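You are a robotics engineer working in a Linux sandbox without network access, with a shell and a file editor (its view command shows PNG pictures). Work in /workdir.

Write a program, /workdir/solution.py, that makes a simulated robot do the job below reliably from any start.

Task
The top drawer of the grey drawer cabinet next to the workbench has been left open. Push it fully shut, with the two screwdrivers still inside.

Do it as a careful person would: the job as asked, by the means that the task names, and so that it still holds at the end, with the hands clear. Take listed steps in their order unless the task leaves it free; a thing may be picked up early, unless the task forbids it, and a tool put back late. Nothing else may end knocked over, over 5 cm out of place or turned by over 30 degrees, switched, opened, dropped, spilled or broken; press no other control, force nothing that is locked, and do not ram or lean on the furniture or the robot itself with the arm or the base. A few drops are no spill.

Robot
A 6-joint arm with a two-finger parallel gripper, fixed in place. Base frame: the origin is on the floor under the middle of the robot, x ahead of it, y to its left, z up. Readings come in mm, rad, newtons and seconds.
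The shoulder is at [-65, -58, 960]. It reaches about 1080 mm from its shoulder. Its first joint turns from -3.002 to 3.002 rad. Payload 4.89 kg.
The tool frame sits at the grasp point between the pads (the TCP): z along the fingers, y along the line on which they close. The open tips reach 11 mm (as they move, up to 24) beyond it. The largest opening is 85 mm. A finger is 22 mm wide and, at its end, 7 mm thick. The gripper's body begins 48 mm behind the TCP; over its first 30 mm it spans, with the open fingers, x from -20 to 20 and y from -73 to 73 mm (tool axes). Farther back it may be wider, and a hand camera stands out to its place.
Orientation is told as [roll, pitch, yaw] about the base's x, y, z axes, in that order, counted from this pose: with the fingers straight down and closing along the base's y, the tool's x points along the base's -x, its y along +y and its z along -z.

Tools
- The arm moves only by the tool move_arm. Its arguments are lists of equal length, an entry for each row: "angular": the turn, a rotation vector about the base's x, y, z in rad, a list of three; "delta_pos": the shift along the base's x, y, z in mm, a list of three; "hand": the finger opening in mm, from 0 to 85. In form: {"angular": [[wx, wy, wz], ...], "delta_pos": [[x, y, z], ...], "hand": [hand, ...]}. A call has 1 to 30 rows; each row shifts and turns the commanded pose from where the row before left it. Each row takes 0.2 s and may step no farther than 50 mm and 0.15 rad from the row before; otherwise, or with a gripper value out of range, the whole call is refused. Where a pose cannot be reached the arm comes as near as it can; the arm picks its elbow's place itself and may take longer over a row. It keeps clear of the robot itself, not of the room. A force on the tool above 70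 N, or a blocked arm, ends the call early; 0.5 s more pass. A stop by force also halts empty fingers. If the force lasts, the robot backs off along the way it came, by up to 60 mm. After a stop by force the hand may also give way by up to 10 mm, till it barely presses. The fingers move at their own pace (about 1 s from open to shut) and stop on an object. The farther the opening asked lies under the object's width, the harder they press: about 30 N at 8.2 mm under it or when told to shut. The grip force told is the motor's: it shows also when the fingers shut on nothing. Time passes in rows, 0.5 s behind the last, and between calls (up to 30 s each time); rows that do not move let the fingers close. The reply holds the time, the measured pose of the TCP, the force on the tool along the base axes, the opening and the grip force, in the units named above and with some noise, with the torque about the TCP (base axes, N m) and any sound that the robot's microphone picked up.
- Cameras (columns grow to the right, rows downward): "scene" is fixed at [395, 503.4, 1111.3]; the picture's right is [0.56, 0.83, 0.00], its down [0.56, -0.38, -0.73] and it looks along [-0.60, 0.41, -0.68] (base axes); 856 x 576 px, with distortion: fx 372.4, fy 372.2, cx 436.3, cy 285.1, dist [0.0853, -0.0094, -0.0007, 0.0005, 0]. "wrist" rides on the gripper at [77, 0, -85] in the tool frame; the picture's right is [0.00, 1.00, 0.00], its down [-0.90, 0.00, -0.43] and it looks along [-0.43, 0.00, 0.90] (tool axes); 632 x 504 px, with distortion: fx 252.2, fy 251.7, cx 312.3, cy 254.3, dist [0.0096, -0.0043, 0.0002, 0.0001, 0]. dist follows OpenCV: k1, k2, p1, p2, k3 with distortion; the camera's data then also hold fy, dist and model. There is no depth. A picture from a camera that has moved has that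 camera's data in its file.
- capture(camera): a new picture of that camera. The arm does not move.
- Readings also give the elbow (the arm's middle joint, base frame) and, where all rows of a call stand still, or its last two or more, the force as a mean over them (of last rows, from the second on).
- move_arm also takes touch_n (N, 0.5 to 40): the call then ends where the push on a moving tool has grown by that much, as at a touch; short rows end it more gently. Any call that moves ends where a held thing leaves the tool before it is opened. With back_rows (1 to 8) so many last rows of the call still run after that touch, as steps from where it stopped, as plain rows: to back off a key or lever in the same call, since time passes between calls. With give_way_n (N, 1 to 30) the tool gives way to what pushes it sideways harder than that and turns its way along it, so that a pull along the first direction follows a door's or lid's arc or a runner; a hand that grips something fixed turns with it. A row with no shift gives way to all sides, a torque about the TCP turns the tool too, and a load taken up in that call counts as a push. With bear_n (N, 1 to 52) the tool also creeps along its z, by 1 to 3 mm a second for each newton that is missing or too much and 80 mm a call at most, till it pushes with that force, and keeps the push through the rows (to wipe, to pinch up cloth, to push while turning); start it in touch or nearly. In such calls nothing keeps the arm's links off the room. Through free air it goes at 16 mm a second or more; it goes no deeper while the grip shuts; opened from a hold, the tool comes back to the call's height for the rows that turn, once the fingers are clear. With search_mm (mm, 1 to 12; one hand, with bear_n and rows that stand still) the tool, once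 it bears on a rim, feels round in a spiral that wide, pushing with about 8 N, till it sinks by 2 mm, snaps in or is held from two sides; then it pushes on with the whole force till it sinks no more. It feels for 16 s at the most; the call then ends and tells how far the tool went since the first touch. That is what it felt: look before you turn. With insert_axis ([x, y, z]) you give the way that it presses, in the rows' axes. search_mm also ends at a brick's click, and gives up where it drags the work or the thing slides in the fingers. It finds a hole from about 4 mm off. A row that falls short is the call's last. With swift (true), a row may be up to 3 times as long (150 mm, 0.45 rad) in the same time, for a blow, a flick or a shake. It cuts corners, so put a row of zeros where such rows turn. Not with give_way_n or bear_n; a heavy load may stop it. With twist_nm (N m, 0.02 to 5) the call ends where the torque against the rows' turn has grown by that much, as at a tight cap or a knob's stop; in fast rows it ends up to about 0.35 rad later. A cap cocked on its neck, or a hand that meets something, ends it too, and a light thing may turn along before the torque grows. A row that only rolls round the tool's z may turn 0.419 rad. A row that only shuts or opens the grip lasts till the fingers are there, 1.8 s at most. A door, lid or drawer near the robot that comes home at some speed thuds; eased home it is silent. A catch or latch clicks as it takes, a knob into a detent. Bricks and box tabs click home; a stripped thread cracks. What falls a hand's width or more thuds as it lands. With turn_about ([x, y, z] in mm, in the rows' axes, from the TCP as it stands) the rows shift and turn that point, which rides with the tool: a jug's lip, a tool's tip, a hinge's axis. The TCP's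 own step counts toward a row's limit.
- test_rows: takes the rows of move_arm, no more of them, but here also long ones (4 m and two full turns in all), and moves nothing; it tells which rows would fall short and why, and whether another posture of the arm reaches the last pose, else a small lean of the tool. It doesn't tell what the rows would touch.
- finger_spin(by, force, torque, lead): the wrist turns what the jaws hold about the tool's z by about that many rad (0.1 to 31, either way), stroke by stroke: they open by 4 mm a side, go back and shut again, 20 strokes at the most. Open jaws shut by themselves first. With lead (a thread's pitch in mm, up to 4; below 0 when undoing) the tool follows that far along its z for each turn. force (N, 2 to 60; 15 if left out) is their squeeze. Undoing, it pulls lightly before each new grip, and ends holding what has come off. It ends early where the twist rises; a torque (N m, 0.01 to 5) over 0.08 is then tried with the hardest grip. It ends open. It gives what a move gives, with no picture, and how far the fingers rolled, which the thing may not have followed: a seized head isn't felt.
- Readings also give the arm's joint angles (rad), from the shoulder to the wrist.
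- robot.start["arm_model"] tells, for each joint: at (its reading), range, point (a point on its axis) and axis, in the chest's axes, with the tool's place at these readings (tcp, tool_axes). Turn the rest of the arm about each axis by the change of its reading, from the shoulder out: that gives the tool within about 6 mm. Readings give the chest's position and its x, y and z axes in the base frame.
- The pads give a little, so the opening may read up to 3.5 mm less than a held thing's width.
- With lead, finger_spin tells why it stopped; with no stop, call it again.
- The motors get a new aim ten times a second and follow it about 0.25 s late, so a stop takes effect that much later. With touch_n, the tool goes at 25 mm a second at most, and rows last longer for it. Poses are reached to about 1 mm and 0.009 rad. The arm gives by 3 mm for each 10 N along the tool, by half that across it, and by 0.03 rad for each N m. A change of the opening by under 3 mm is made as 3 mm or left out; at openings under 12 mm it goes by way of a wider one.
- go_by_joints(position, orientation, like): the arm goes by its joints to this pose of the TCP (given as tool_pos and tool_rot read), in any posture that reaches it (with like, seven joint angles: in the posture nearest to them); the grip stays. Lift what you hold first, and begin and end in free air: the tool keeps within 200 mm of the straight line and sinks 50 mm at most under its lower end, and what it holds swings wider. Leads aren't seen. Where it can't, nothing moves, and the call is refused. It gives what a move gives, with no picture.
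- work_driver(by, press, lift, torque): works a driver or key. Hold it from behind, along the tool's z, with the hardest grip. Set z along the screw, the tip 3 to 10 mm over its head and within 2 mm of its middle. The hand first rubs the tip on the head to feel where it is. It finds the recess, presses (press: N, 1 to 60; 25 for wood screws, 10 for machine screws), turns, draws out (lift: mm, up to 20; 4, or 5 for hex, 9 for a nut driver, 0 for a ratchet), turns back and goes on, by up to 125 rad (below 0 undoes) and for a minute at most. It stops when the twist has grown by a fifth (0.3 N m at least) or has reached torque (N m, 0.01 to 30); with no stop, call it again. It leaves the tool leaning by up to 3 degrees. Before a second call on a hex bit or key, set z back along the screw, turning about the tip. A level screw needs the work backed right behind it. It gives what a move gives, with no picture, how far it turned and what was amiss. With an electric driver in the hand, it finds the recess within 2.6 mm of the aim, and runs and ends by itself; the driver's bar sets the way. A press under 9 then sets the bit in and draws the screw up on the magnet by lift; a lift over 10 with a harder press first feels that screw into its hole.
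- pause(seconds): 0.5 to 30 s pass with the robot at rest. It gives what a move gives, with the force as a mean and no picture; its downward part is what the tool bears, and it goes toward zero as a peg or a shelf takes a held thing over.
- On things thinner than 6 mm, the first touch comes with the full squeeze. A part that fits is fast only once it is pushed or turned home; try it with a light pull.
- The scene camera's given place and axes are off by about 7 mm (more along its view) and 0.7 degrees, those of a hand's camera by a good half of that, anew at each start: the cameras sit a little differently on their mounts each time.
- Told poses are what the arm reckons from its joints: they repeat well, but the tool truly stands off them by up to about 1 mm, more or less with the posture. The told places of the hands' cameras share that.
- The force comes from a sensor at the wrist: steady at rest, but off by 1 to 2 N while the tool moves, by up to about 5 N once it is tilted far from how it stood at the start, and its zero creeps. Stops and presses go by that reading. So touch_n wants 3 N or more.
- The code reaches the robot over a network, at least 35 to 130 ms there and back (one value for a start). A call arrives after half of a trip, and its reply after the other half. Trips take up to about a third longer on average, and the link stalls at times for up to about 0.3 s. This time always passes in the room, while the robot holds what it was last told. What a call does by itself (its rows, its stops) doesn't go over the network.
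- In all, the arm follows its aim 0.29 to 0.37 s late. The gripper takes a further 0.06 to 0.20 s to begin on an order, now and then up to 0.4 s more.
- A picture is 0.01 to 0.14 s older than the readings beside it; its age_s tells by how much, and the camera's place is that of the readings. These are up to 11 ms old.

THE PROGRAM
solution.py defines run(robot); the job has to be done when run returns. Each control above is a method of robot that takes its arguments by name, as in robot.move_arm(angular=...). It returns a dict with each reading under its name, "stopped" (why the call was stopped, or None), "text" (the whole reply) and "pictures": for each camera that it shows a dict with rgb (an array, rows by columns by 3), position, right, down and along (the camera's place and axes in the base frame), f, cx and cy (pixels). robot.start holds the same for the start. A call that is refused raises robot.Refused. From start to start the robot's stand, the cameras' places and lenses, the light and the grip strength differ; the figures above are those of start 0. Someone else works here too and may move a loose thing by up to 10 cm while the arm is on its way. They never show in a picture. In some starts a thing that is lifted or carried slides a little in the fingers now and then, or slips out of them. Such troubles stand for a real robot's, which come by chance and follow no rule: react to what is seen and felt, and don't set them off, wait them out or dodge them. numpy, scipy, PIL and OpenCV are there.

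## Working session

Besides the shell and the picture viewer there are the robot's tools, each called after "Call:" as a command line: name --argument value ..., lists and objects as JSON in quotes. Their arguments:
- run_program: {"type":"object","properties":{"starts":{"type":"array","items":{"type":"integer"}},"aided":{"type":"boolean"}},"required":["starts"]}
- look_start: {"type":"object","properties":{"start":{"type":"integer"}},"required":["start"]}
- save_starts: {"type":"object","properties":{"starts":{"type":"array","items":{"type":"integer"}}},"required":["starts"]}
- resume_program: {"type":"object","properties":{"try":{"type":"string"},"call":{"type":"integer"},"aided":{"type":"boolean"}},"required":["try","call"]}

Start 0 reads:
t: 0.0
tool_pos: [-298.9, 460.4, 842.3]
tool_rot: [0.0, -0.001, 0.0]
wrist_force: [0.0, 0.0, 0.0]
moment: [0.0, 0.0, 0.0]
gripper_width: 85.3
grip_force: 0.2
joint angles: [2.002, 0.429, 0.0, 1.874, 2.302, 1.573, 2.0]
elbow: [-20.1, 157.9, 1346.0]
chest position: [-0.1, -0.1, 959.9]
chest axes: [[1.0, 0.0, 0.0], [0.0, 1.0, 0.0], [0.0, 0.0, 1.0]]
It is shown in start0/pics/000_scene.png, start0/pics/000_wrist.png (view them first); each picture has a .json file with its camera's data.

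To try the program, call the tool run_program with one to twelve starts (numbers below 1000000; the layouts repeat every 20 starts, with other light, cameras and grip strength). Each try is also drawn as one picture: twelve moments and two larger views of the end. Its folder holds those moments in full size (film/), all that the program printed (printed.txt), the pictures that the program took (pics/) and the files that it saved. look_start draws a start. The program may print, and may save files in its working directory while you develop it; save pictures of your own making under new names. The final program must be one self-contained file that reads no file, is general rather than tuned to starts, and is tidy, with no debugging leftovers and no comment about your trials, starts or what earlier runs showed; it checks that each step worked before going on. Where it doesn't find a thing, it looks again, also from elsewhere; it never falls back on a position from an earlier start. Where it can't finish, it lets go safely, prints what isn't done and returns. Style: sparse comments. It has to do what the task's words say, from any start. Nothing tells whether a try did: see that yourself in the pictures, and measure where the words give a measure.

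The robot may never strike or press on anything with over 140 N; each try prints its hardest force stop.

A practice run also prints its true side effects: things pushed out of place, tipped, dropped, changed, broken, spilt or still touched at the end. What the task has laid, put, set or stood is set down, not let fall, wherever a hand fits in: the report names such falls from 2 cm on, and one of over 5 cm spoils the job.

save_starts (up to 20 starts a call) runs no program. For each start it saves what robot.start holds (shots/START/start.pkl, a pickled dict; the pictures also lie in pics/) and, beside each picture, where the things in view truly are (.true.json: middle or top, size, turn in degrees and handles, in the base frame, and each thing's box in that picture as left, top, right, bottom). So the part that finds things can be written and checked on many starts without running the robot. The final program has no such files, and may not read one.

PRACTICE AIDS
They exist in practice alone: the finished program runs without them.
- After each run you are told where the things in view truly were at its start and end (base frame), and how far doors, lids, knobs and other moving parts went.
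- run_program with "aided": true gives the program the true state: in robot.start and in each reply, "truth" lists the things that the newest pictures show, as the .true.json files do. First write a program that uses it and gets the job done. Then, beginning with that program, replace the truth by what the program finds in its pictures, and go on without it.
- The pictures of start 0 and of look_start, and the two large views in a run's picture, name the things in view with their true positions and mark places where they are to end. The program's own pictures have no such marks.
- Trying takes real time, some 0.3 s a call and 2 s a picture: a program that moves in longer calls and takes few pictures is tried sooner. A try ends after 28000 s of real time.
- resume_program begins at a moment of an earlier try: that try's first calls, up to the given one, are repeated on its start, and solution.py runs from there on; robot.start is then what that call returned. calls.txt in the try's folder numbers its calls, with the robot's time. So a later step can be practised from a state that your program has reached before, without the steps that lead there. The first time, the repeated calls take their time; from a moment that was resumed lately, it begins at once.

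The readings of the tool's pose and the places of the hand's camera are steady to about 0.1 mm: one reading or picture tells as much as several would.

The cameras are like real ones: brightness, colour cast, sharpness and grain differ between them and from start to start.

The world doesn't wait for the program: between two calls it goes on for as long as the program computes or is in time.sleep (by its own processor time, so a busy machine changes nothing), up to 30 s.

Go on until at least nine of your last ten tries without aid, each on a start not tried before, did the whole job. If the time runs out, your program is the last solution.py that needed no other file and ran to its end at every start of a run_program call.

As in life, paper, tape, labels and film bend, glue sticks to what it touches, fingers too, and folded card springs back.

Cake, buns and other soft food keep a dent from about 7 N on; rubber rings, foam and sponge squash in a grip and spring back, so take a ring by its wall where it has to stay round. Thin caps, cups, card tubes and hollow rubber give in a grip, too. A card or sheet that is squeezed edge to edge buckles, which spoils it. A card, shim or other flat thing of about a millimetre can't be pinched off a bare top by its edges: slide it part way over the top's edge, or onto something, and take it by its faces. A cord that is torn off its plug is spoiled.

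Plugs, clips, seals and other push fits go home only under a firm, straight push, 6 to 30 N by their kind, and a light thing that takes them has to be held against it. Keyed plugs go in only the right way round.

```bash
cd /workdir; ls -laR . | head -50; cat start0/pics/*.json
```

```text
.:
total 16
drwxr-xr-x  4 agent agent 4096 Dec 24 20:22 .
drwxr-xr-x 22 root  root  4096 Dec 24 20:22 ..
drwxr-xr-x  2 agent agent 4096 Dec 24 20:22 pics
drwxr-xr-x  3 agent agent 4096 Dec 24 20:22 start0

./pics:
total 8
drwxr-xr-x 2 agent agent 4096 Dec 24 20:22 .
drwxr-xr-x 4 agent agent 4096 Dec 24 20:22 ..

./start0:
total 12
drwxr-xr-x 3 agent agent 4096 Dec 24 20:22 .
drwxr-xr-x 4 agent agent 4096 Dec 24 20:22 ..
drwxr-xr-x 2 agent agent 4096 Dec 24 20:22 pics

./start0/pics:
total 1080
drwxr-xr-x 2 agent agent   4096 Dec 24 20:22 .
drwxr-xr-x 3 agent agent   4096 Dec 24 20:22 ..
-rw-r--r-- 1 agent agent    272 Jan  1  1970 000_scene.json
-rw-r--r-- 1 agent agent 762005 Jan  1  1970 000_scene.png
-rw-r--r-- 1 agent agent    272 Jan  1  1970 000_wrist.json
-rw-r--r-- 1 agent agent 320187 Jan  1  1970 000_wrist.png
{"position": [395.0, 503.4, 1111.3], "right": [0.5642, 0.8257, 0.0], "down": [0.5625, -0.3844, -0.732], "along": [-0.6044, 0.413, -0.6813], "f": 372.4, "cx": 436.3, "cy": 285.1, "fy": 372.2, "dist": [0.0853, -0.0094, -0.0007, 0.0005, 0], "model": "radial", "age_s": 0.052}{"position": [-377.2, 461.1, 926.4], "right": [-0.0005, 1.0, -0.0018], "down": [0.9021, 0.0012, 0.4315], "along": [0.4315, -0.0014, -0.9021], "f": 252.2, "cx": 312.3, "cy": 254.3, "fy": 251.7, "dist": [0.0096, -0.0043, 0.0002, 0.0001, 0], "model": "radial", "age_s": 0.03}
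```

View /workdir/start0/pics/000_scene.png

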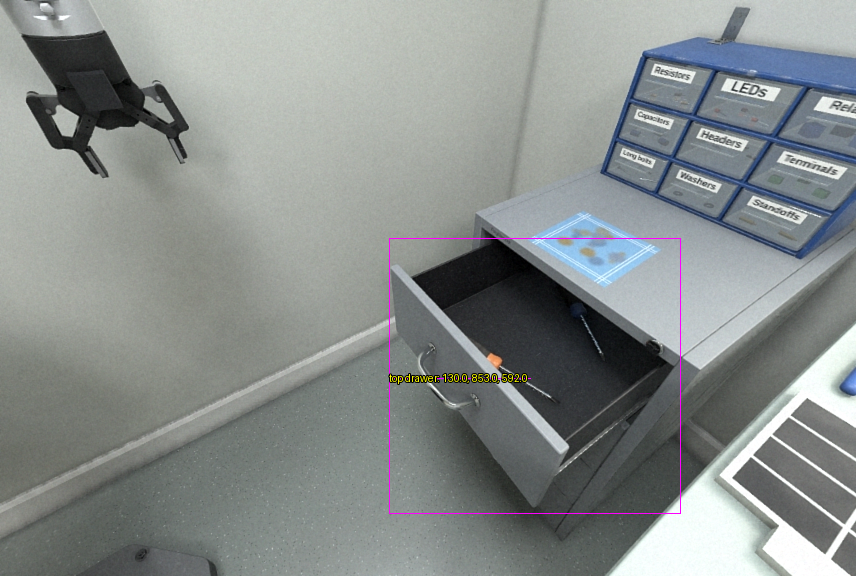

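View /workdir/start0/pics/000_wrist.png

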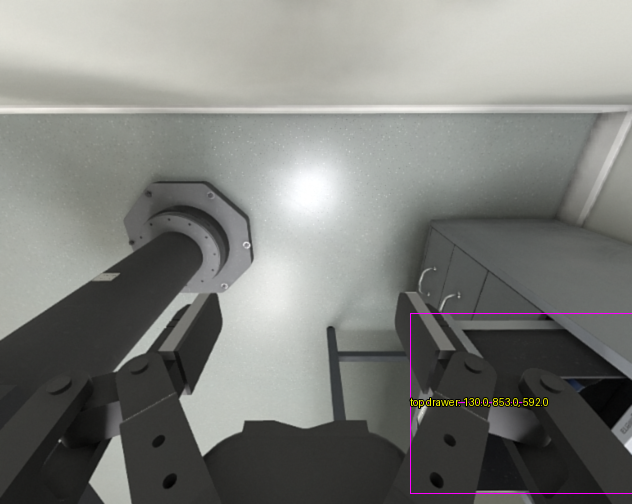

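Call:
save_starts --starts '[0,1,2,3,4,5,6,7,8,9,10,11,12,13,14,15,16,17,18,19]'

```text
shots/0: start.pkl, pics/000_scene.true.json, pics/000_wrist.true.json
shots/1: start.pkl, pics/000_scene.true.json, pics/000_wrist.true.json
shots/2: start.pkl, pics/000_scene.true.json, pics/000_wrist.true.json
shots/3: start.pkl, pics/000_scene.true.json, pics/000_wrist.true.json
shots/4: start.pkl, pics/000_scene.true.json, pics/000_wrist.true.json
shots/5: start.pkl, pics/000_scene.true.json, pics/000_wrist.true.json
shots/6: start.pkl, pics/000_scene.true.json, pics/000_wrist.true.json
shots/7: start.pkl, pics/000_scene.true.json, pics/000_wrist.true.json
shots/8: start.pkl, pics/000_scene.true.json, pics/000_wrist.true.json
shots/9: start.pkl, pics/000_scene.true.json, pics/000_wrist.true.json
shots/10: start.pkl, pics/000_scene.true.json, pics/000_wrist.true.json
shots/11: start.pkl, pics/000_scene.true.json, pics/000_wrist.true.json
shots/12: start.pkl, pics/000_scene.true.json, pics/000_wrist.true.json
shots/13: start.pkl, pics/000_scene.true.json, pics/000_wrist.true.json
shots/14: start.pkl, pics/000_scene.true.json, pics/000_wrist.true.json
shots/15: start.pkl, pics/000_scene.true.json, pics/000_wrist.true.json
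shots/16: start.pkl, pics/000_scene.true.json, pics/000_wrist.true.json
shots/17: start.pkl, pics/000_scene.true.json, pics/000_wrist.true.json
shots/18: start.pkl, pics/000_scene.true.json, pics/000_wrist.true.json
shots/19: start.pkl, pics/000_scene.true.json, pics/000_wrist.true.json
```

```bash
cd /workdir; ls shots/0 shots/0/pics; cat shots/0/pics/*.true.json; python3 -c "
import pickle
s=pickle.load(open('shots/0/start.pkl','rb'))
for k,v in s.items():
    if k=='pictures':
        for c,p in v.items(): print(c,{a:(b if a!='rgb' else b.shape) for a,b in p.items()})
    else: print(k,v)
"
for i in $(seq 0 19); do echo $i; cat shots/$i/pics/000_scene.true.json | tr -d '\n '; echo; done; nproc; python3 -V; python3 -c "import cv2,scipy,numpy;print(cv2.__version__,scipy.__version__,numpy.__version__)"
```

```text
shots/0:
pics
start.pkl

shots/0/pics:
000_scene.json
000_scene.png
000_scene.true.json
000_wrist.json
000_wrist.png
000_wrist.true.json
{"time_s": 0.0, "things": [{"name": "top drawer", "centre": [130.0, 853.0, 592.0], "handles": [[130.0, 677.0, 617.0]], "moves": "slides", "axis": [0.0, -1.0, 0.0], "now": 200.0, "shut_open": [0.0, 395.0], "box": [389, 238, 680, 513]}]}{"time_s": 0.0, "things": [{"name": "top drawer", "centre": [130.0, 853.0, 592.0], "handles": [[130.0, 677.0, 617.0]], "moves": "slides", "axis": [0.0, -1.0, 0.0], "now": 200.0, "shut_open": [0.0, 395.0], "box": [410, 313, 637, 493]}]}stopped None
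text t: 0.0
tool_pos: [-298.9, 460.4, 842.3]
tool_rot: [0.0, -0.001, 0.0]
wrist_force: [0.0, 0.0, 0.0]
moment: [0.0, 0.0, 0.0]
gripper_width: 85.3
grip_force: 0.2
joint angles: [2.002, 0.429, 0.0, 1.874, 2.302, 1.573, 2.0]
elbow: [-20.1, 157.9, 1346.0]
chest position: [-0.1, -0.1, 959.9]
chest axes: [[1.0, 0.0, 0.0], [0.0, 1.0, 0.0], [0.0, 0.0, 1.0]]
t 0.0
tool_pos [-298.9, 460.4, 842.3]
tool_rot [0.0, -0.001, 0.0]
wrist_force [0.0, 0.0, 0.0]
moment [0.0, 0.0, 0.0]
gripper_width 85.3
grip_force 0.2
joint angles [2.002, 0.429, 0.0, 1.874, 2.302, 1.573, 2.0]
elbow [-20.1, 157.9, 1346.0]
chest position [-0.1, -0.1, 959.9]
chest axes [[1.0, 0.0, 0.0], [0.0, 1.0, 0.0], [0.0, 0.0, 1.0]]
scene {'position': array([ 395. ,  503.4, 1111.3]), 'right': array([0.5642, 0.8257, 0.    ]), 'down': array([ 0.5625, -0.3844, -0.732 ]), 'along': array([-0.6044,  0.413 , -0.6813]), 'f': 372.4, 'cx': 436.3, 'cy': 285.1, 'fy': 372.2, 'dist': array([ 0.0853, -0.0094, -0.0007,  0.0005,  0.    ]), 'model': 'radial', 'age_s': 0.052, 'rgb': (576, 856, 3)}
wrist {'position': array([-377.2,  461.1,  926.4]), 'right': array([-5.0e-04,  1.0e+00, -1.8e-03]), 'down': array([0.9021, 0.0012, 0.4315]), 'along': array([ 0.4315, -0.0014, -0.9021]), 'f': 252.2, 'cx': 312.3, 'cy': 254.3, 'fy': 251.7, 'dist': array([ 0.0096, -0.0043,  0.0002,  0.0001,  0.    ]), 'model': 'radial', 'age_s': 0.03, 'rgb': (504, 632, 3)}
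arm_model {'at': [2.00154, 0.42953, 0.0, 1.87361, 2.30244, 1.57167, 2.00085], 'range': [[-2.96706, 2.96706], [-1.65806, 1.95477], [0.0, 0.0], [0.03491, 2.86234], [-1.15192, 4.76475], [-2.96706, 2.96706], [-3.05433, 3.05433]], 'point': [[60.0, 0.0, 0.0], [-65.4, -57.6, 0.0], [-65.4, -57.6, 0.0], [-20.3, 157.9, 386.4], [-142.0, 422.8, 124.3], [-257.4, 369.7, 124.3], [-299.0, 460.6, 24.2]], 'axis': [[0.0, 0.0, 1.0], [-0.9086, -0.4176, 0.0], [0.0, 0.0, 0.0], [-0.9086, -0.4176, 0.0], [0.9086, 0.4176, 0.0], [0.4176, -0.9086, 0.0008], [0.0012, -0.0004, -1.0]], 'slides': [False, False, False, False, False, False, False], 'tcp': [-298.9, 460.5, -117.8], 'tool_axes': [[-1.0, -0.0007, -0.0012], [-0.0007, 1.0, -0.0004], [0.0012, -0.0004, -1.0]]}
0
{"time_s":0.0,"things":[{"name":"topdrawer","centre":[130.0,853.0,592.0],"handles":[[130.0,677.0,617.0]],"moves":"slides","axis":[0.0,-1.0,0.0],"now":200.0,"shut_open":[0.0,395.0],"box":[389,238,680,513]}]}
1
{"time_s":0.0,"things":[{"name":"topdrawer","centre":[180.0,803.0,592.0],"handles":[[180.0,627.0,617.0]],"moves":"slides","axis":[0.0,-1.0,0.0],"now":200.0,"shut_open":[0.0,395.0],"box":[457,193,773,549]},{"name":"flatscrewdriver","centre":[186.0,769.0,558.0],"size":[214.0,34.0,31.0],"yaw":20.0,"tilt":0,"foot_top_z":[542.0,573.0],"handles":[[129.0,748.0,557.0]],"box":[555,294,604,422]},{"name":"wipingcloth","centre":[160.0,965.0,720.0],"corners":[[231.0,1044.0,720.0],[81.0,1036.0,720.0],[89.0,886.0,720.0],[239.0,894.0,720.0]],"top_z":720.0,"own_corners":[[89.0,886.0,720.0],[239.0,894.0,720.0],[231.0,1044.0,720.0],[81.0,1036.0,720.0]],"lies_open":1.0,"box":[716,340,912,587]},{"name":"newfiltercartridge","centre":[522.0,784.0,765.0],"size":[130.0,10.0,172.0],"yaw":0.0,"tilt":90,"foot_top_z":[760.0,770.0],"box":[368,516,512,580]}]}
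2
{"time_s":0.0,"things":[{"name":"topdrawer","centre":[230.0,853.0,592.0],"handles":[[230.0,677.0,617.0]],"moves":"slides","axis":[0.0,-1.0,0.0],"now":200.0,"shut_open":[0.0,395.0],"box":[450,268,716,522]}]}
3
{"time_s":0.0,"things":[{"name":"topdrawer","centre":[180.0,853.0,592.0],"handles":[[180.0,677.0,617.0]],"moves":"slides","axis":[0.0,-1.0,0.0],"now":200.0,"shut_open":[0.0,395.0],"box":[94,207,421,591]},{"name":"flatscrewdriver","centre":[186.0,819.0,558.0],"size":[214.0,34.0,31.0],"yaw":20.0,"tilt":0,"foot_top_z":[542.0,573.0],"handles":[[129.0,798.0,557.0]],"box":[240,339,352,454]}]}
4
{"time_s":0.0,"things":[{"name":"topdrawer","centre":[130.0,853.0,592.0],"handles":[[130.0,677.0,617.0]],"moves":"slides","axis":[0.0,-1.0,0.0],"now":200.0,"shut_open":[0.0,395.0],"box":[270,281,490,488]}]}
5
{"time_s":0.0,"things":[{"name":"topdrawer","centre":[180.0,803.0,592.0],"handles":[[180.0,627.0,617.0]],"moves":"slides","axis":[0.0,-1.0,0.0],"now":200.0,"shut_open":[0.0,395.0],"box":[388,142,672,407]},{"name":"flatscrewdriver","centre":[186.0,769.0,558.0],"size":[214.0,34.0,31.0],"yaw":20.0,"tilt":0,"foot_top_z":[542.0,573.0],"handles":[[129.0,748.0,557.0]],"box":[455,246,555,318]}]}
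6
{"time_s":0.0,"things":[{"name":"topdrawer","centre":[230.0,853.0,592.0],"handles":[[230.0,677.0,617.0]],"moves":"slides","axis":[0.0,-1.0,0.0],"now":200.0,"shut_open":[0.0,395.0],"box":[455,264,891,598]},{"name":"flatscrewdriver","centre":[236.0,819.0,558.0],"size":[214.0,34.0,31.0],"yaw":20.0,"tilt":0,"foot_top_z":[542.0,573.0],"handles":[[179.0,798.0,557.0]],"box":[574,373,656,539]}]}
7
{"time_s":0.0,"things":[{"name":"topdrawer","centre":[180.0,853.0,592.0],"handles":[[180.0,677.0,617.0]],"moves":"slides","axis":[0.0,-1.0,0.0],"now":200.0,"shut_open":[0.0,395.0],"box":[409,275,658,583]}]}
8
{"time_s":0.0,"things":[{"name":"topdrawer","centre":[130.0,853.0,592.0],"handles":[[130.0,677.0,617.0]],"moves":"slides","axis":[0.0,-1.0,0.0],"now":200.0,"shut_open":[0.0,395.0],"box":[504,203,816,481]},{"name":"flatscrewdriver","centre":[136.0,819.0,558.0],"size":[214.0,34.0,31.0],"yaw":20.0,"tilt":0,"foot_top_z":[542.0,573.0],"handles":[[79.0,798.0,557.0]],"box":[568,296,648,400]}]}
9
{"time_s":0.0,"things":[{"name":"topdrawer","centre":[180.0,803.0,592.0],"handles":[[180.0,627.0,617.0]],"moves":"slides","axis":[0.0,-1.0,0.0],"now":200.0,"shut_open":[0.0,395.0],"box":[485,270,782,549]}]}
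10
{"time_s":0.0,"things":[{"name":"topdrawer","centre":[230.0,853.0,592.0],"handles":[[230.0,677.0,617.0]],"moves":"slides","axis":[0.0,-1.0,0.0],"now":200.0,"shut_open":[0.0,395.0],"box":[451,270,672,485]}]}
11
{"time_s":0.0,"things":[{"name":"topdrawer","centre":[180.0,853.0,592.0],"handles":[[180.0,677.0,617.0]],"moves":"slides","axis":[0.0,-1.0,0.0],"now":200.0,"shut_open":[0.0,395.0],"box":[419,253,698,553]},{"name":"flatscrewdriver","centre":[186.0,819.0,558.0],"size":[214.0,34.0,31.0],"yaw":20.0,"tilt":0,"foot_top_z":[542.0,573.0],"handles":[[129.0,798.0,557.0]],"box":[471,336,556,459]}]}
12
{"time_s":0.0,"things":[{"name":"topdrawer","centre":[180.0,803.0,592.0],"handles":[[180.0,627.0,617.0]],"moves":"slides","axis":[0.0,-1.0,0.0],"now":200.0,"shut_open":[0.0,395.0],"box":[317,386,613,581]}]}
13
{"time_s":0.0,"things":[{"name":"topdrawer","centre":[230.0,853.0,592.0],"handles":[[230.0,677.0,617.0]],"moves":"slides","axis":[0.0,-1.0,0.0],"now":200.0,"shut_open":[0.0,395.0],"box":[460,198,668,409]},{"name":"flatscrewdriver","centre":[236.0,819.0,558.0],"size":[214.0,34.0,31.0],"yaw":20.0,"tilt":0,"foot_top_z":[542.0,573.0],"handles":[[179.0,798.0,557.0]],"box":[503,273,575,344]}]}
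14
{"time_s":0.0,"things":[{"name":"topdrawer","centre":[180.0,853.0,592.0],"handles":[[180.0,677.0,617.0]],"moves":"slides","axis":[0.0,-1.0,0.0],"now":200.0,"shut_open":[0.0,395.0],"box":[500,258,878,595]},{"name":"flatscrewdriver","centre":[186.0,819.0,558.0],"size":[214.0,34.0,31.0],"yaw":20.0,"tilt":0,"foot_top_z":[542.0,573.0],"handles":[[129.0,798.0,557.0]],"box":[630,381,668,578]},{"name":"wipingcloth","centre":[160.0,1015.0,720.0],"corners":[[231.0,1094.0,720.0],[81.0,1086.0,720.0],[89.0,936.0,720.0],[239.0,944.0,720.0]],"top_z":720.0,"own_corners":[[89.0,936.0,720.0],[239.0,944.0,720.0],[231.0,1094.0,720.0],[81.0,1086.0,720.0]],"lies_open":1.0}]}
15
{"time_s":0.0,"things":[{"name":"topdrawer","centre":[230.0,853.0,592.0],"handles":[[230.0,677.0,617.0]],"moves":"slides","axis":[0.0,-1.0,0.0],"now":200.0,"shut_open":[0.0,395.0],"box":[524,263,866,559]}]}
16
{"time_s":0.0,"things":[{"name":"topdrawer","centre":[180.0,853.0,592.0],"handles":[[180.0,677.0,617.0]],"moves":"slides","axis":[0.0,-1.0,0.0],"now":200.0,"shut_open":[0.0,395.0],"box":[471,293,725,562]}]}
17
{"time_s":0.0,"things":[{"name":"topdrawer","centre":[230.0,853.0,592.0],"handles":[[230.0,677.0,617.0]],"moves":"slides","axis":[0.0,-1.0,0.0],"now":200.0,"shut_open":[0.0,395.0],"box":[251,249,427,470]}]}
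18
{"time_s":0.0,"things":[{"name":"topdrawer","centre":[180.0,853.0,592.0],"handles":[[180.0,677.0,617.0]],"moves":"slides","axis":[0.0,-1.0,0.0],"now":200.0,"shut_open":[0.0,395.0],"box":[441,220,717,519]}]}
19
{"time_s":0.0,"things":[{"name":"topdrawer","centre":[180.0,853.0,592.0],"handles":[[180.0,677.0,617.0]],"moves":"slides","axis":[0.0,-1.0,0.0],"now":200.0,"shut_open":[0.0,395.0],"box":[229,386,466,578]}]}
2
Python 3.13.15
4.12.0 1.16.1 2.3.5
```

```bash
cd /workdir; mkdir -p dev; cat > dev/mont.py <<'E'
import pickle,cv2,numpy as np
S=[pickle.load(open(f'shots/{i}/start.pkl','rb')) for i in range(20)]
for i,s in enumerate(S):
    p=s['pictures']['scene'];w=s['pictures']['wrist']
    print(i,s['tool_pos'],s['tool_rot'],s['joint angles'],p['position'],p['along'],p['f'],p['rgb'].shape,w['rgb'].shape,w['f'],s['arm_model']['point'][:2],s['chest position'])
for cam,(W,H) in (('scene',(640,430)),('wrist',(480,380))):
  n=9 if cam=='scene' else 12
  for k in range(0,20,n):
    ims=[]
    for i in range(k,k+n):
        if i<20:
            im=cv2.resize(S[i]['pictures'][cam]['rgb'][...,::-1],(W,H),interpolation=cv2.INTER_AREA)
            cv2.putText(im,str(i),(5,25),0,0.9,(0,0,255),2)
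        else: im=np.zeros((H,W,3),np.uint8)
        ims.append(im)
    c=n//3
    cv2.imwrite(f'dev/m_{cam}{k}.png',np.vstack([np.hstack(ims[r*c:r*c+c]) for r in range(3)]))
E
python3 dev/mont.py
```

```text
0 [-298.9, 460.4, 842.3] [0.0, -0.001, 0.0] [2.002, 0.429, 0.0, 1.874, 2.302, 1.573, 2.0] [ 395.   503.4 1111.3] [-0.6044  0.413  -0.6813] 372.4 (576, 856, 3) (504, 632, 3) 252.2 [[60.0, 0.0, 0.0], [-65.4, -57.6, 0.0]] [-0.1, -0.1, 959.9]
1 [162.7, 544.0, 759.0] [0.0, 0.0, 0.0] [1.14, 0.536, 0.0, 2.009, 2.545, 1.571, 1.14] [ 397.9  648.1 1109.2] [-0.2558 -0.2292 -0.9392] 333.2 (576, 856, 3) (504, 632, 3) 252.2 [[60.0, 0.0, 0.0], [-65.4, 57.7, 0.0]] [-0.0, 0.1, 960.0]
2 [-25.6, 510.3, 814.1] [0.0, 0.0, 0.0] [1.475, 0.36, 0.0, 2.089, 2.449, 1.571, 1.475] [ 399.1  648.6 1268.9] [-0.1162 -0.1673 -0.979 ] 346.6 (576, 856, 3) (504, 632, 3) 252.2 [[60.0, 0.0, 0.0], [-77.4, 13.2, 0.0]] [0.1, -0.1, 960.1]
3 [214.6, 491.6, 813.6] [0.0, 0.0, 0.0] [1.004, 0.358, 0.0, 2.096, 2.454, 1.571, 1.004] [  52.3  648.8 1109.2] [ 0.2854 -0.1542 -0.9459] 386.8 (576, 856, 3) (504, 632, 3) 252.2 [[60.0, 0.0, 0.0], [-56.4, 74.2, 0.0]] [0.2, -0.1, 960.1]
4 [-164.8, 568.7, 803.1] [0.0, 0.0, 0.0] [1.726, 0.546, 0.0, 1.815, 2.36, 1.571, 1.726] [ 396.8  653.9 1270.5] [-0.3915  0.4849 -0.782 ] 322.1 (576, 856, 3) (504, 632, 3) 252.2 [[60.0, 0.0, 0.0], [-76.3, -21.3, 0.0]] [-0.0, -0.1, 960.1]
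5 [58.6, 442.4, 780.9] [-0.002, 0.002, 0.0] [1.265, 0.311, 0.0, 2.318, 2.627, 1.571, 1.265] [ 396.6  502.3 1109.9] [-0.4202  0.2777 -0.8639] 361.5 (576, 856, 3) (504, 632, 3) 252.2 [[60.0, 0.0, 0.0], [-71.6, 41.4, 0.0]] [-0.0, -0.0, 959.8]
6 [252.8, 489.7, 760.1] [0.0, 0.002, 0.0] [0.937, 0.492, 0.0, 2.091, 2.581, 1.569, 0.937] [ 398.   647.8 1109.2] [-0.2394 -0.2738 -0.9315] 368.2 (576, 856, 3) (504, 632, 3) 252.2 [[60.0, 0.0, 0.0], [-51.3, 81.6, 0.0]] [0.0, 0.0, 960.0]
7 [400.3, 395.1, 758.0] [0.0, 0.0, -0.002] [0.6, 0.49, 0.0, 2.105, 2.597, 1.571, 0.602] [ 218.4  649.  1268.9] [-0.2016 -0.1222 -0.9718] 368.9 (576, 856, 3) (504, 632, 3) 252.2 [[60.0, 0.0, 0.0], [-18.0, 113.9, 0.0]] [-0.0, -0.3, 959.8]
8 [77.3, 483.1, 840.6] [0.0, 0.0, 0.0] [1.255, 0.241, 0.0, 2.164, 2.405, 1.571, 1.255] [ 395.1  500.7 1110.4] [-0.6002  0.0971 -0.794 ] 369.7 (576, 856, 3) (504, 632, 3) 252.2 [[60.0, 0.0, 0.0], [-71.1, 42.9, 0.0]] [0.1, 0.2, 959.9]
9 [-184.9, 398.6, 850.6] [0.0, 0.0, 0.0] [1.831, 0.187, 0.0, 2.199, 2.386, 1.571, 1.831] [ 394.4  500.7 1110.9] [-0.6763  0.0821 -0.732 ] 308.0 (576, 856, 3) (504, 632, 3) 252.2 [[60.0, 0.0, 0.0], [-73.3, -35.5, 0.0]] [-0.1, -0.1, 959.9]
10 [-37.7, 454.4, 854.3] [0.002, 0.0, 0.0] [1.491, 0.173, 0.0, 2.204, 2.377, 1.571, 1.491] [ 399.   648.6 1268.9] [-0.1238 -0.1712 -0.9774] 273.3 (576, 856, 3) (504, 632, 3) 252.2 [[60.0, 0.0, 0.0], [-77.5, 11.2, 0.0]] [0.1, 0.0, 960.1]
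11 [-49.7, 603.8, 854.3] [0.0, 0.0, 0.0] [1.531, 0.468, 0.0, 1.773, 2.241, 1.571, 1.531] [ 394.9  650.7 1110.6] [-0.6231  0.0858 -0.7774] 344.7 (576, 856, 3) (504, 632, 3) 252.2 [[60.0, 0.0, 0.0], [-77.9, 5.6, 0.0]] [0.1, -0.1, 960.0]
12 [469.6, 299.1, 802.0] [0.0, 0.0, 0.0] [0.363, 0.368, 0.0, 2.126, 2.494, 1.571, 0.363] [ 219.8  647.7 1269. ] [-0.0273 -0.2821 -0.959 ] 406.4 (576, 856, 3) (504, 632, 3) 252.2 [[60.0, 0.0, 0.0], [10.9, 129.0, 0.0]] [0.1, -0.1, 960.1]
13 [53.4, 563.0, 778.1] [0.0, 0.0, 0.0] [1.342, 0.511, 0.0, 1.976, 2.485, 1.571, 1.342] [ 396.8  501.4 1269.5] [-0.3949  0.1725 -0.9024] 328.3 (576, 856, 3) (504, 632, 3) 252.2 [[60.0, 0.0, 0.0], [-74.4, 31.3, 0.0]] [-0.0, -0.0, 960.1]
14 [68.0, 639.0, 802.2] [0.0, 0.0, 0.0] [1.347, 0.597, 0.0, 1.726, 2.321, 1.571, 1.346] [ 396.4  647.6 1109.9] [-0.4398 -0.2908 -0.8497] 412.8 (576, 856, 3) (504, 632, 3) 252.2 [[60.0, 0.0, 0.0], [-74.5, 30.7, 0.0]] [-0.2, -0.0, 959.9]
15 [-98.1, 555.8, 804.7] [0.0, 0.0, 0.0] [1.614, 0.483, 0.0, 1.918, 2.402, 1.571, 1.614] [ 395.   500.3 1110.4] [-0.6074  0.0372 -0.7935] 308.1 (576, 856, 3) (504, 632, 3) 252.2 [[60.0, 0.0, 0.0], [-77.9, -6.0, 0.0]] [0.1, -0.0, 959.9]
16 [-258.3, 436.9, 804.0] [0.0, 0.0, 0.0] [1.95, 0.421, 0.0, 2.03, 2.449, 1.571, 1.95] [ 398.   647.7 1269.3] [-0.2353 -0.2739 -0.9325] 302.9 (576, 856, 3) (504, 632, 3) 252.2 [[60.0, 0.0, 0.0], [-68.2, -51.0, 0.0]] [-0.2, 0.1, 959.9]
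17 [301.4, 398.7, 828.5] [0.0, 0.001, 0.0] [0.735, 0.232, 0.0, 2.222, 2.452, 1.571, 0.735] [  53.5  650.  1269.5] [ 0.4318  0.0094 -0.9019] 352.6 (576, 856, 3) (504, 632, 3) 252.2 [[60.0, 0.0, 0.0], [-32.5, 102.4, 0.0]] [0.0, -0.1, 960.1]
18 [-83.3, 507.2, 798.4] [0.0, 0.0, -0.002] [1.588, 0.41, 0.0, 2.07, 2.48, 1.571, 1.59] [ 395.3  650.2 1110.2] [-0.5697  0.0289 -0.8214] 368.9 (576, 856, 3) (504, 632, 3) 252.2 [[60.0, 0.0, 0.0], [-78.0, -2.5, 0.0]] [0.0, -0.0, 960.0]
19 [305.0, 305.9, 777.1] [0.0, 0.0, 0.0] [0.546, 0.237, 0.0, 2.459, 2.697, 1.571, 0.546] [  50.   647.7 1269. ] [ 0.0049 -0.2776 -0.9607] 309.3 (576, 856, 3) (504, 632, 3) 252.2 [[60.0, 0.0, 0.0], [-11.7, 117.9, 0.0]] [-0.0, 0.0, 960.1]
```

View /workdir/dev/m_scene0.png

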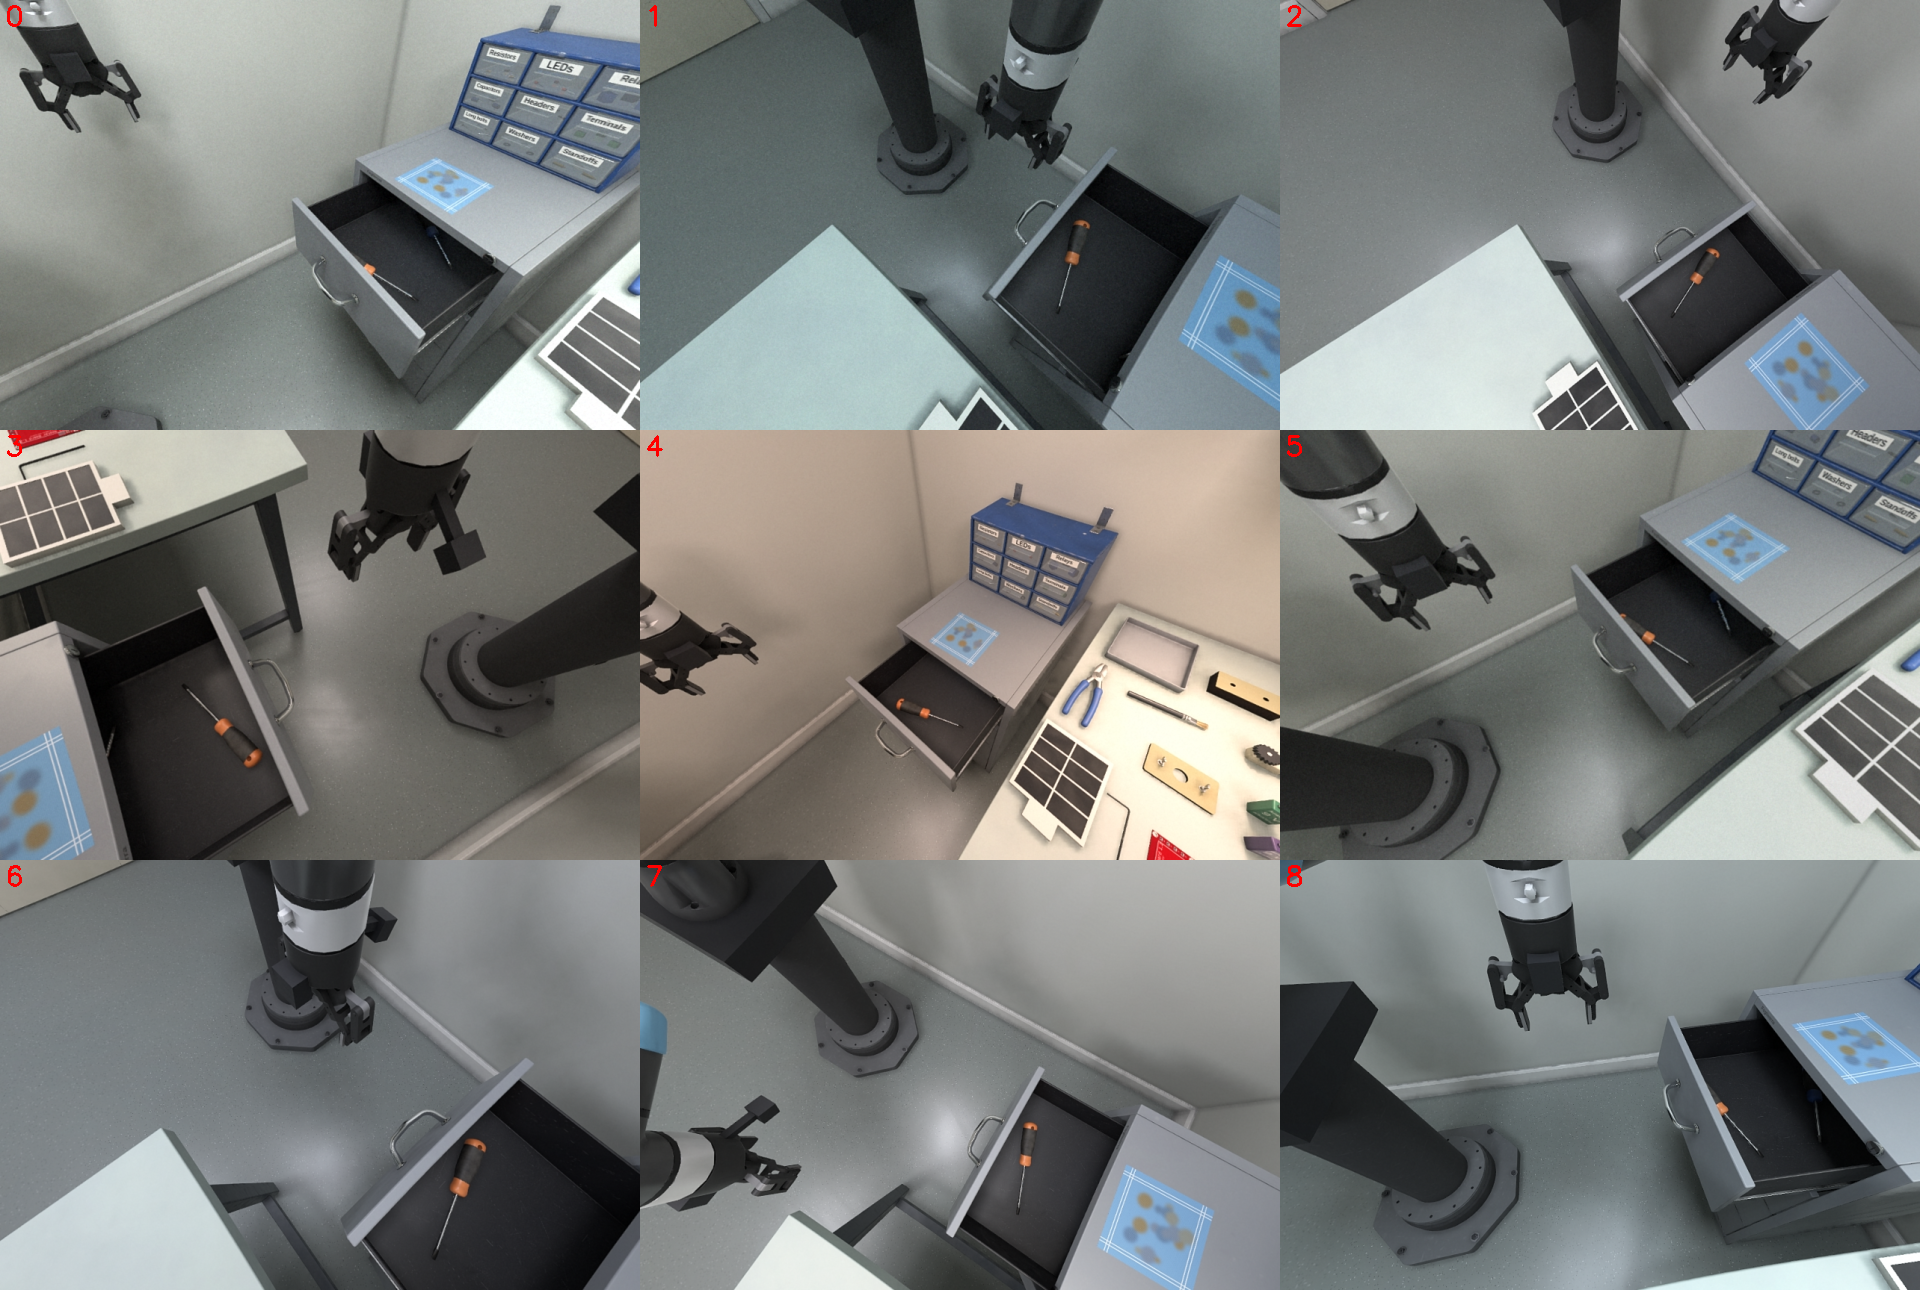

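View /workdir/dev/m_scene9.png

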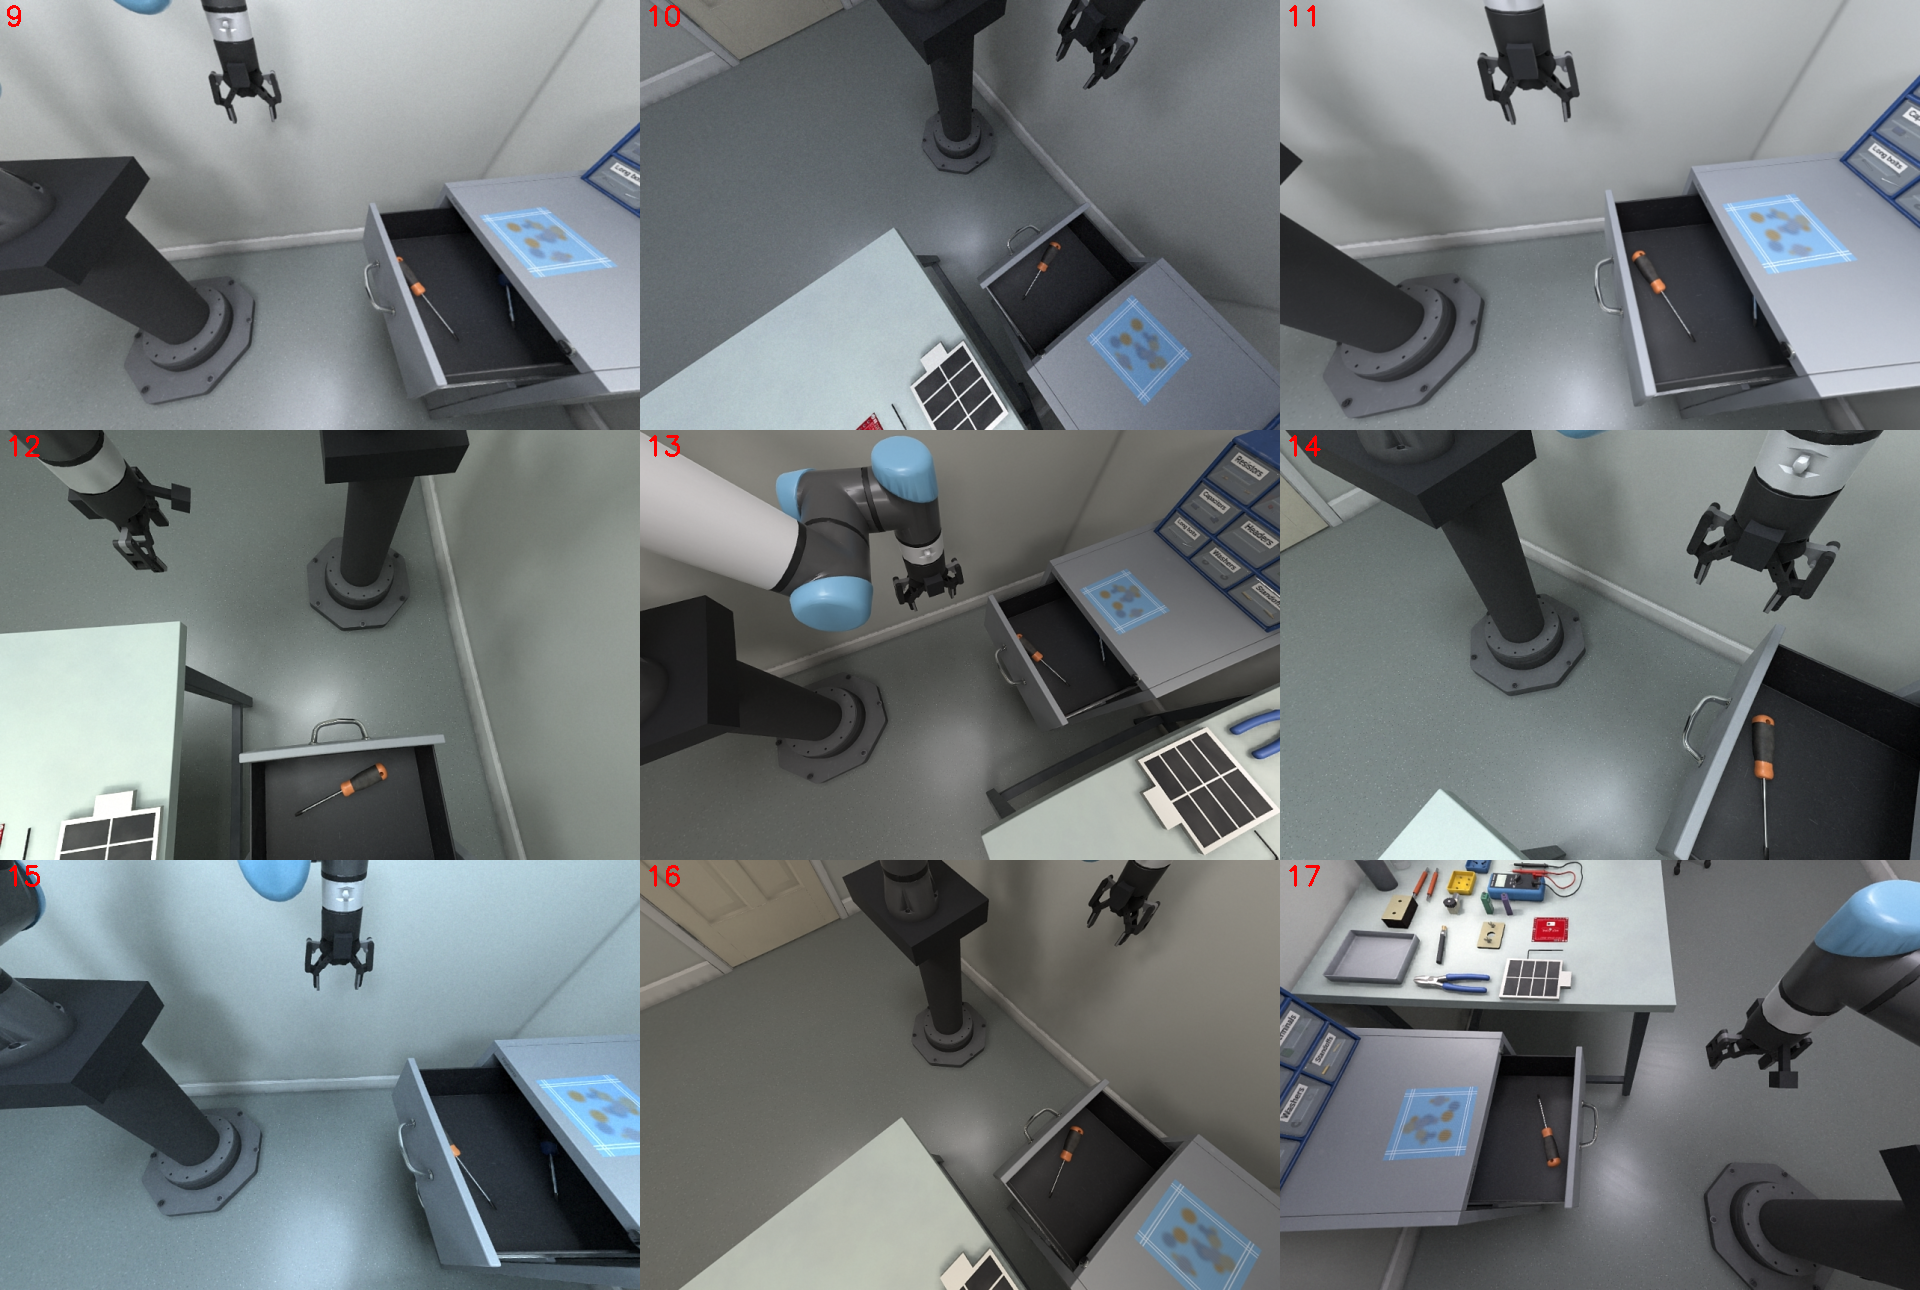

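View /workdir/dev/m_wrist0.png

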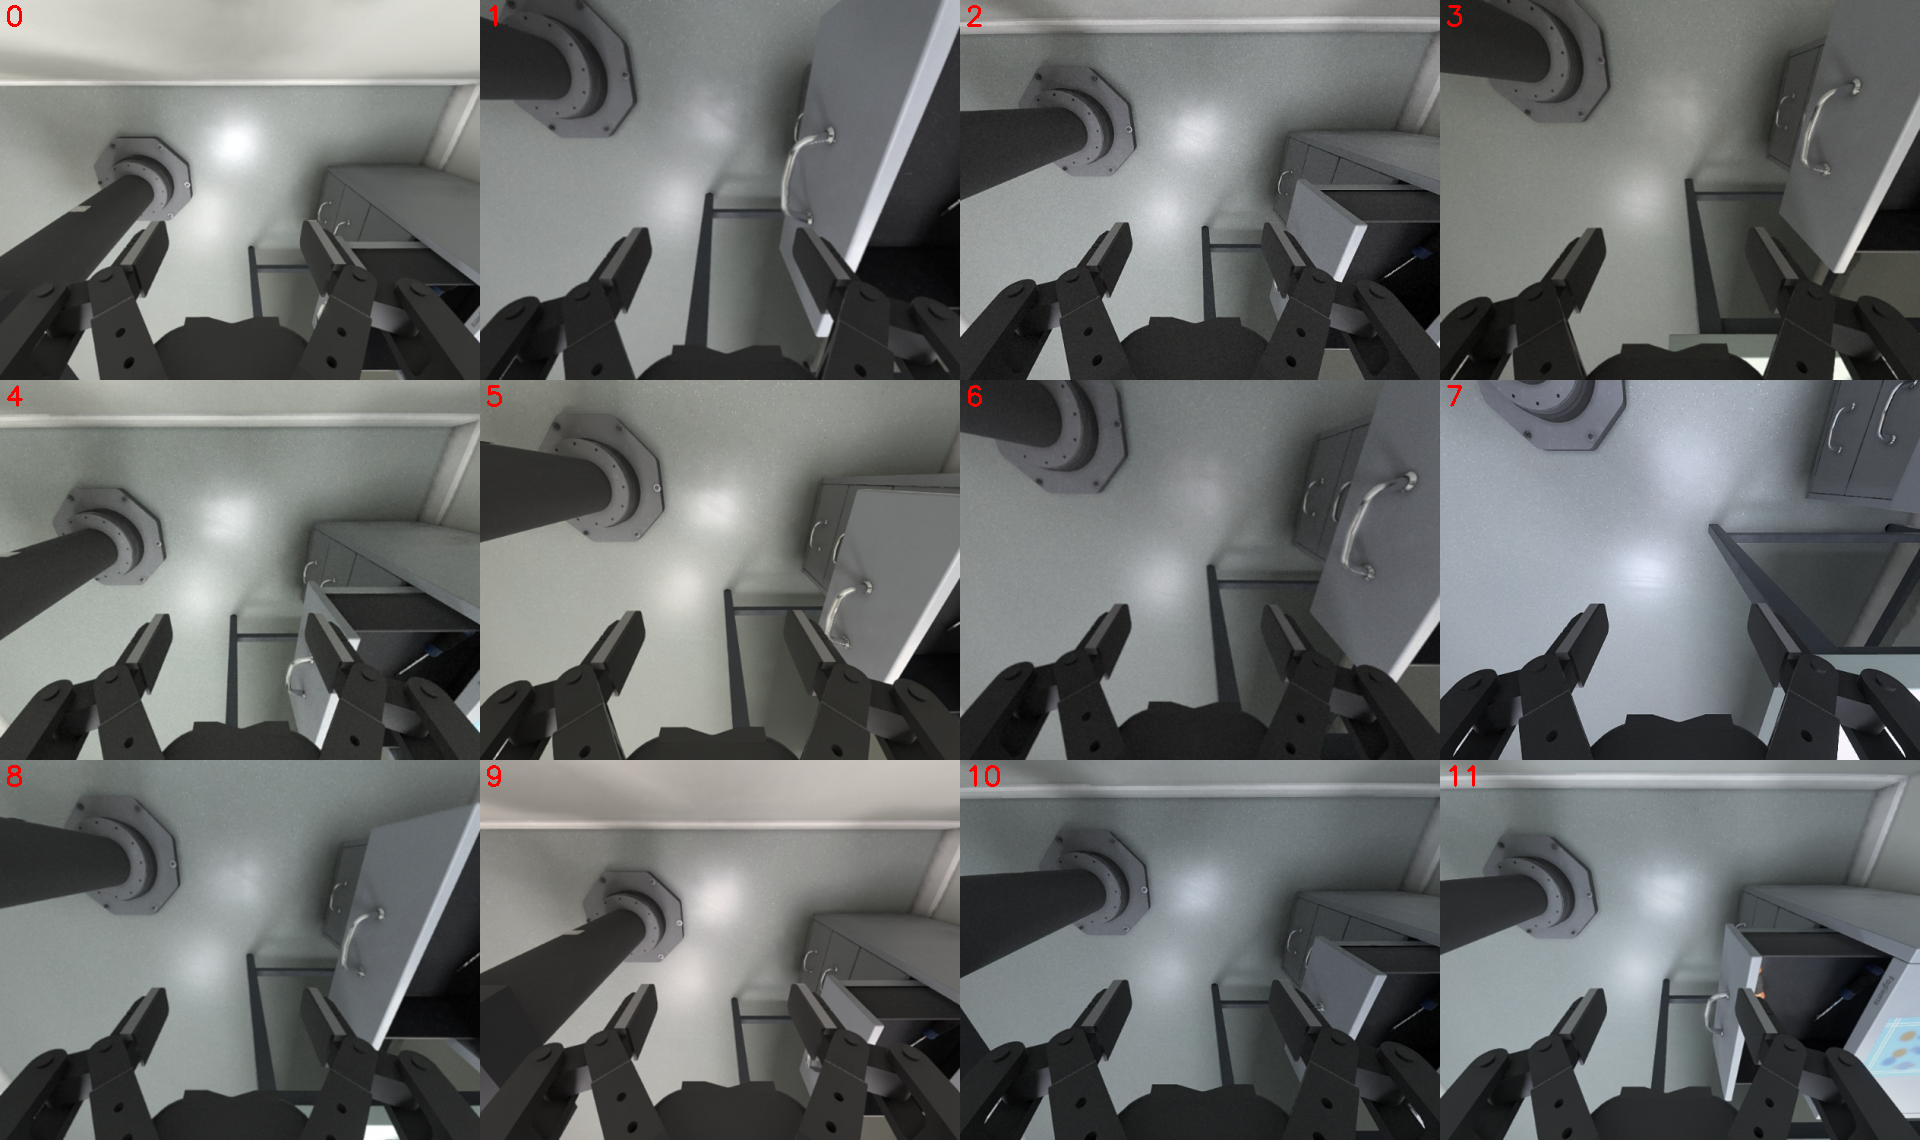

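```bash
cd /workdir; cat > dev/geo.py <<'E'
import pickle,cv2,json,numpy as np
def proj(p,P):
    P=np.asarray(P,float)-p['position']
    z=P@p['along'];x=P@p['right']/z;y=P@p['down']/z
    k1,k2,p1,p2,k3=p['dist'];r=x*x+y*y;g=1+k1*r+k2*r*r+k3*r**3
    return np.stack([p['cx']+p['f']*(x*g+2*p1*x*y+p2*(r+2*x*x)),p['cy']+p['fy']*(y*g+p1*(r+2*y*y)+2*p2*x*y)],-1)
def load(i):
    s=pickle.load(open(f'shots/{i}/start.pkl','rb'))
    t=json.load(open(f'shots/{i}/pics/000_scene.true.json'))['things'][0]
    return s,t
E
cat > dev/r.py <<'E'
import sys;sys.path.insert(0,'dev')
from geo import *
rows=[]
for z in (665,680,695):
  ims=[]
  for i in (0,3,7,17,15):
    s,t=load(i);p=s['pictures']['scene'];h=t['handles'][0]
    X,Y=np.meshgrid(np.arange(-250,250,1.3)+h[0],np.arange(380,-70,-1.3)+h[1])
    uv=proj(p,np.stack([X,Y,0*X+z],-1)).astype(np.float32)
    im=cv2.remap(p['rgb'][...,::-1].copy(),uv,None,cv2.INTER_LINEAR)
    for yy in (0,50,200,250): 
        r=int((380-yy)/1.3); im[r,::4]=(0,0,255)
    for xx in (-200,0,200):
        im[::4,int((xx+250)/1.3)]=(0,0,255)
    ims.append(im)
  rows.append(np.hstack(ims))
cv2.imwrite('dev/r.png',np.vstack(rows))
E
python3 dev/r.py
```

```text
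(no output)
```

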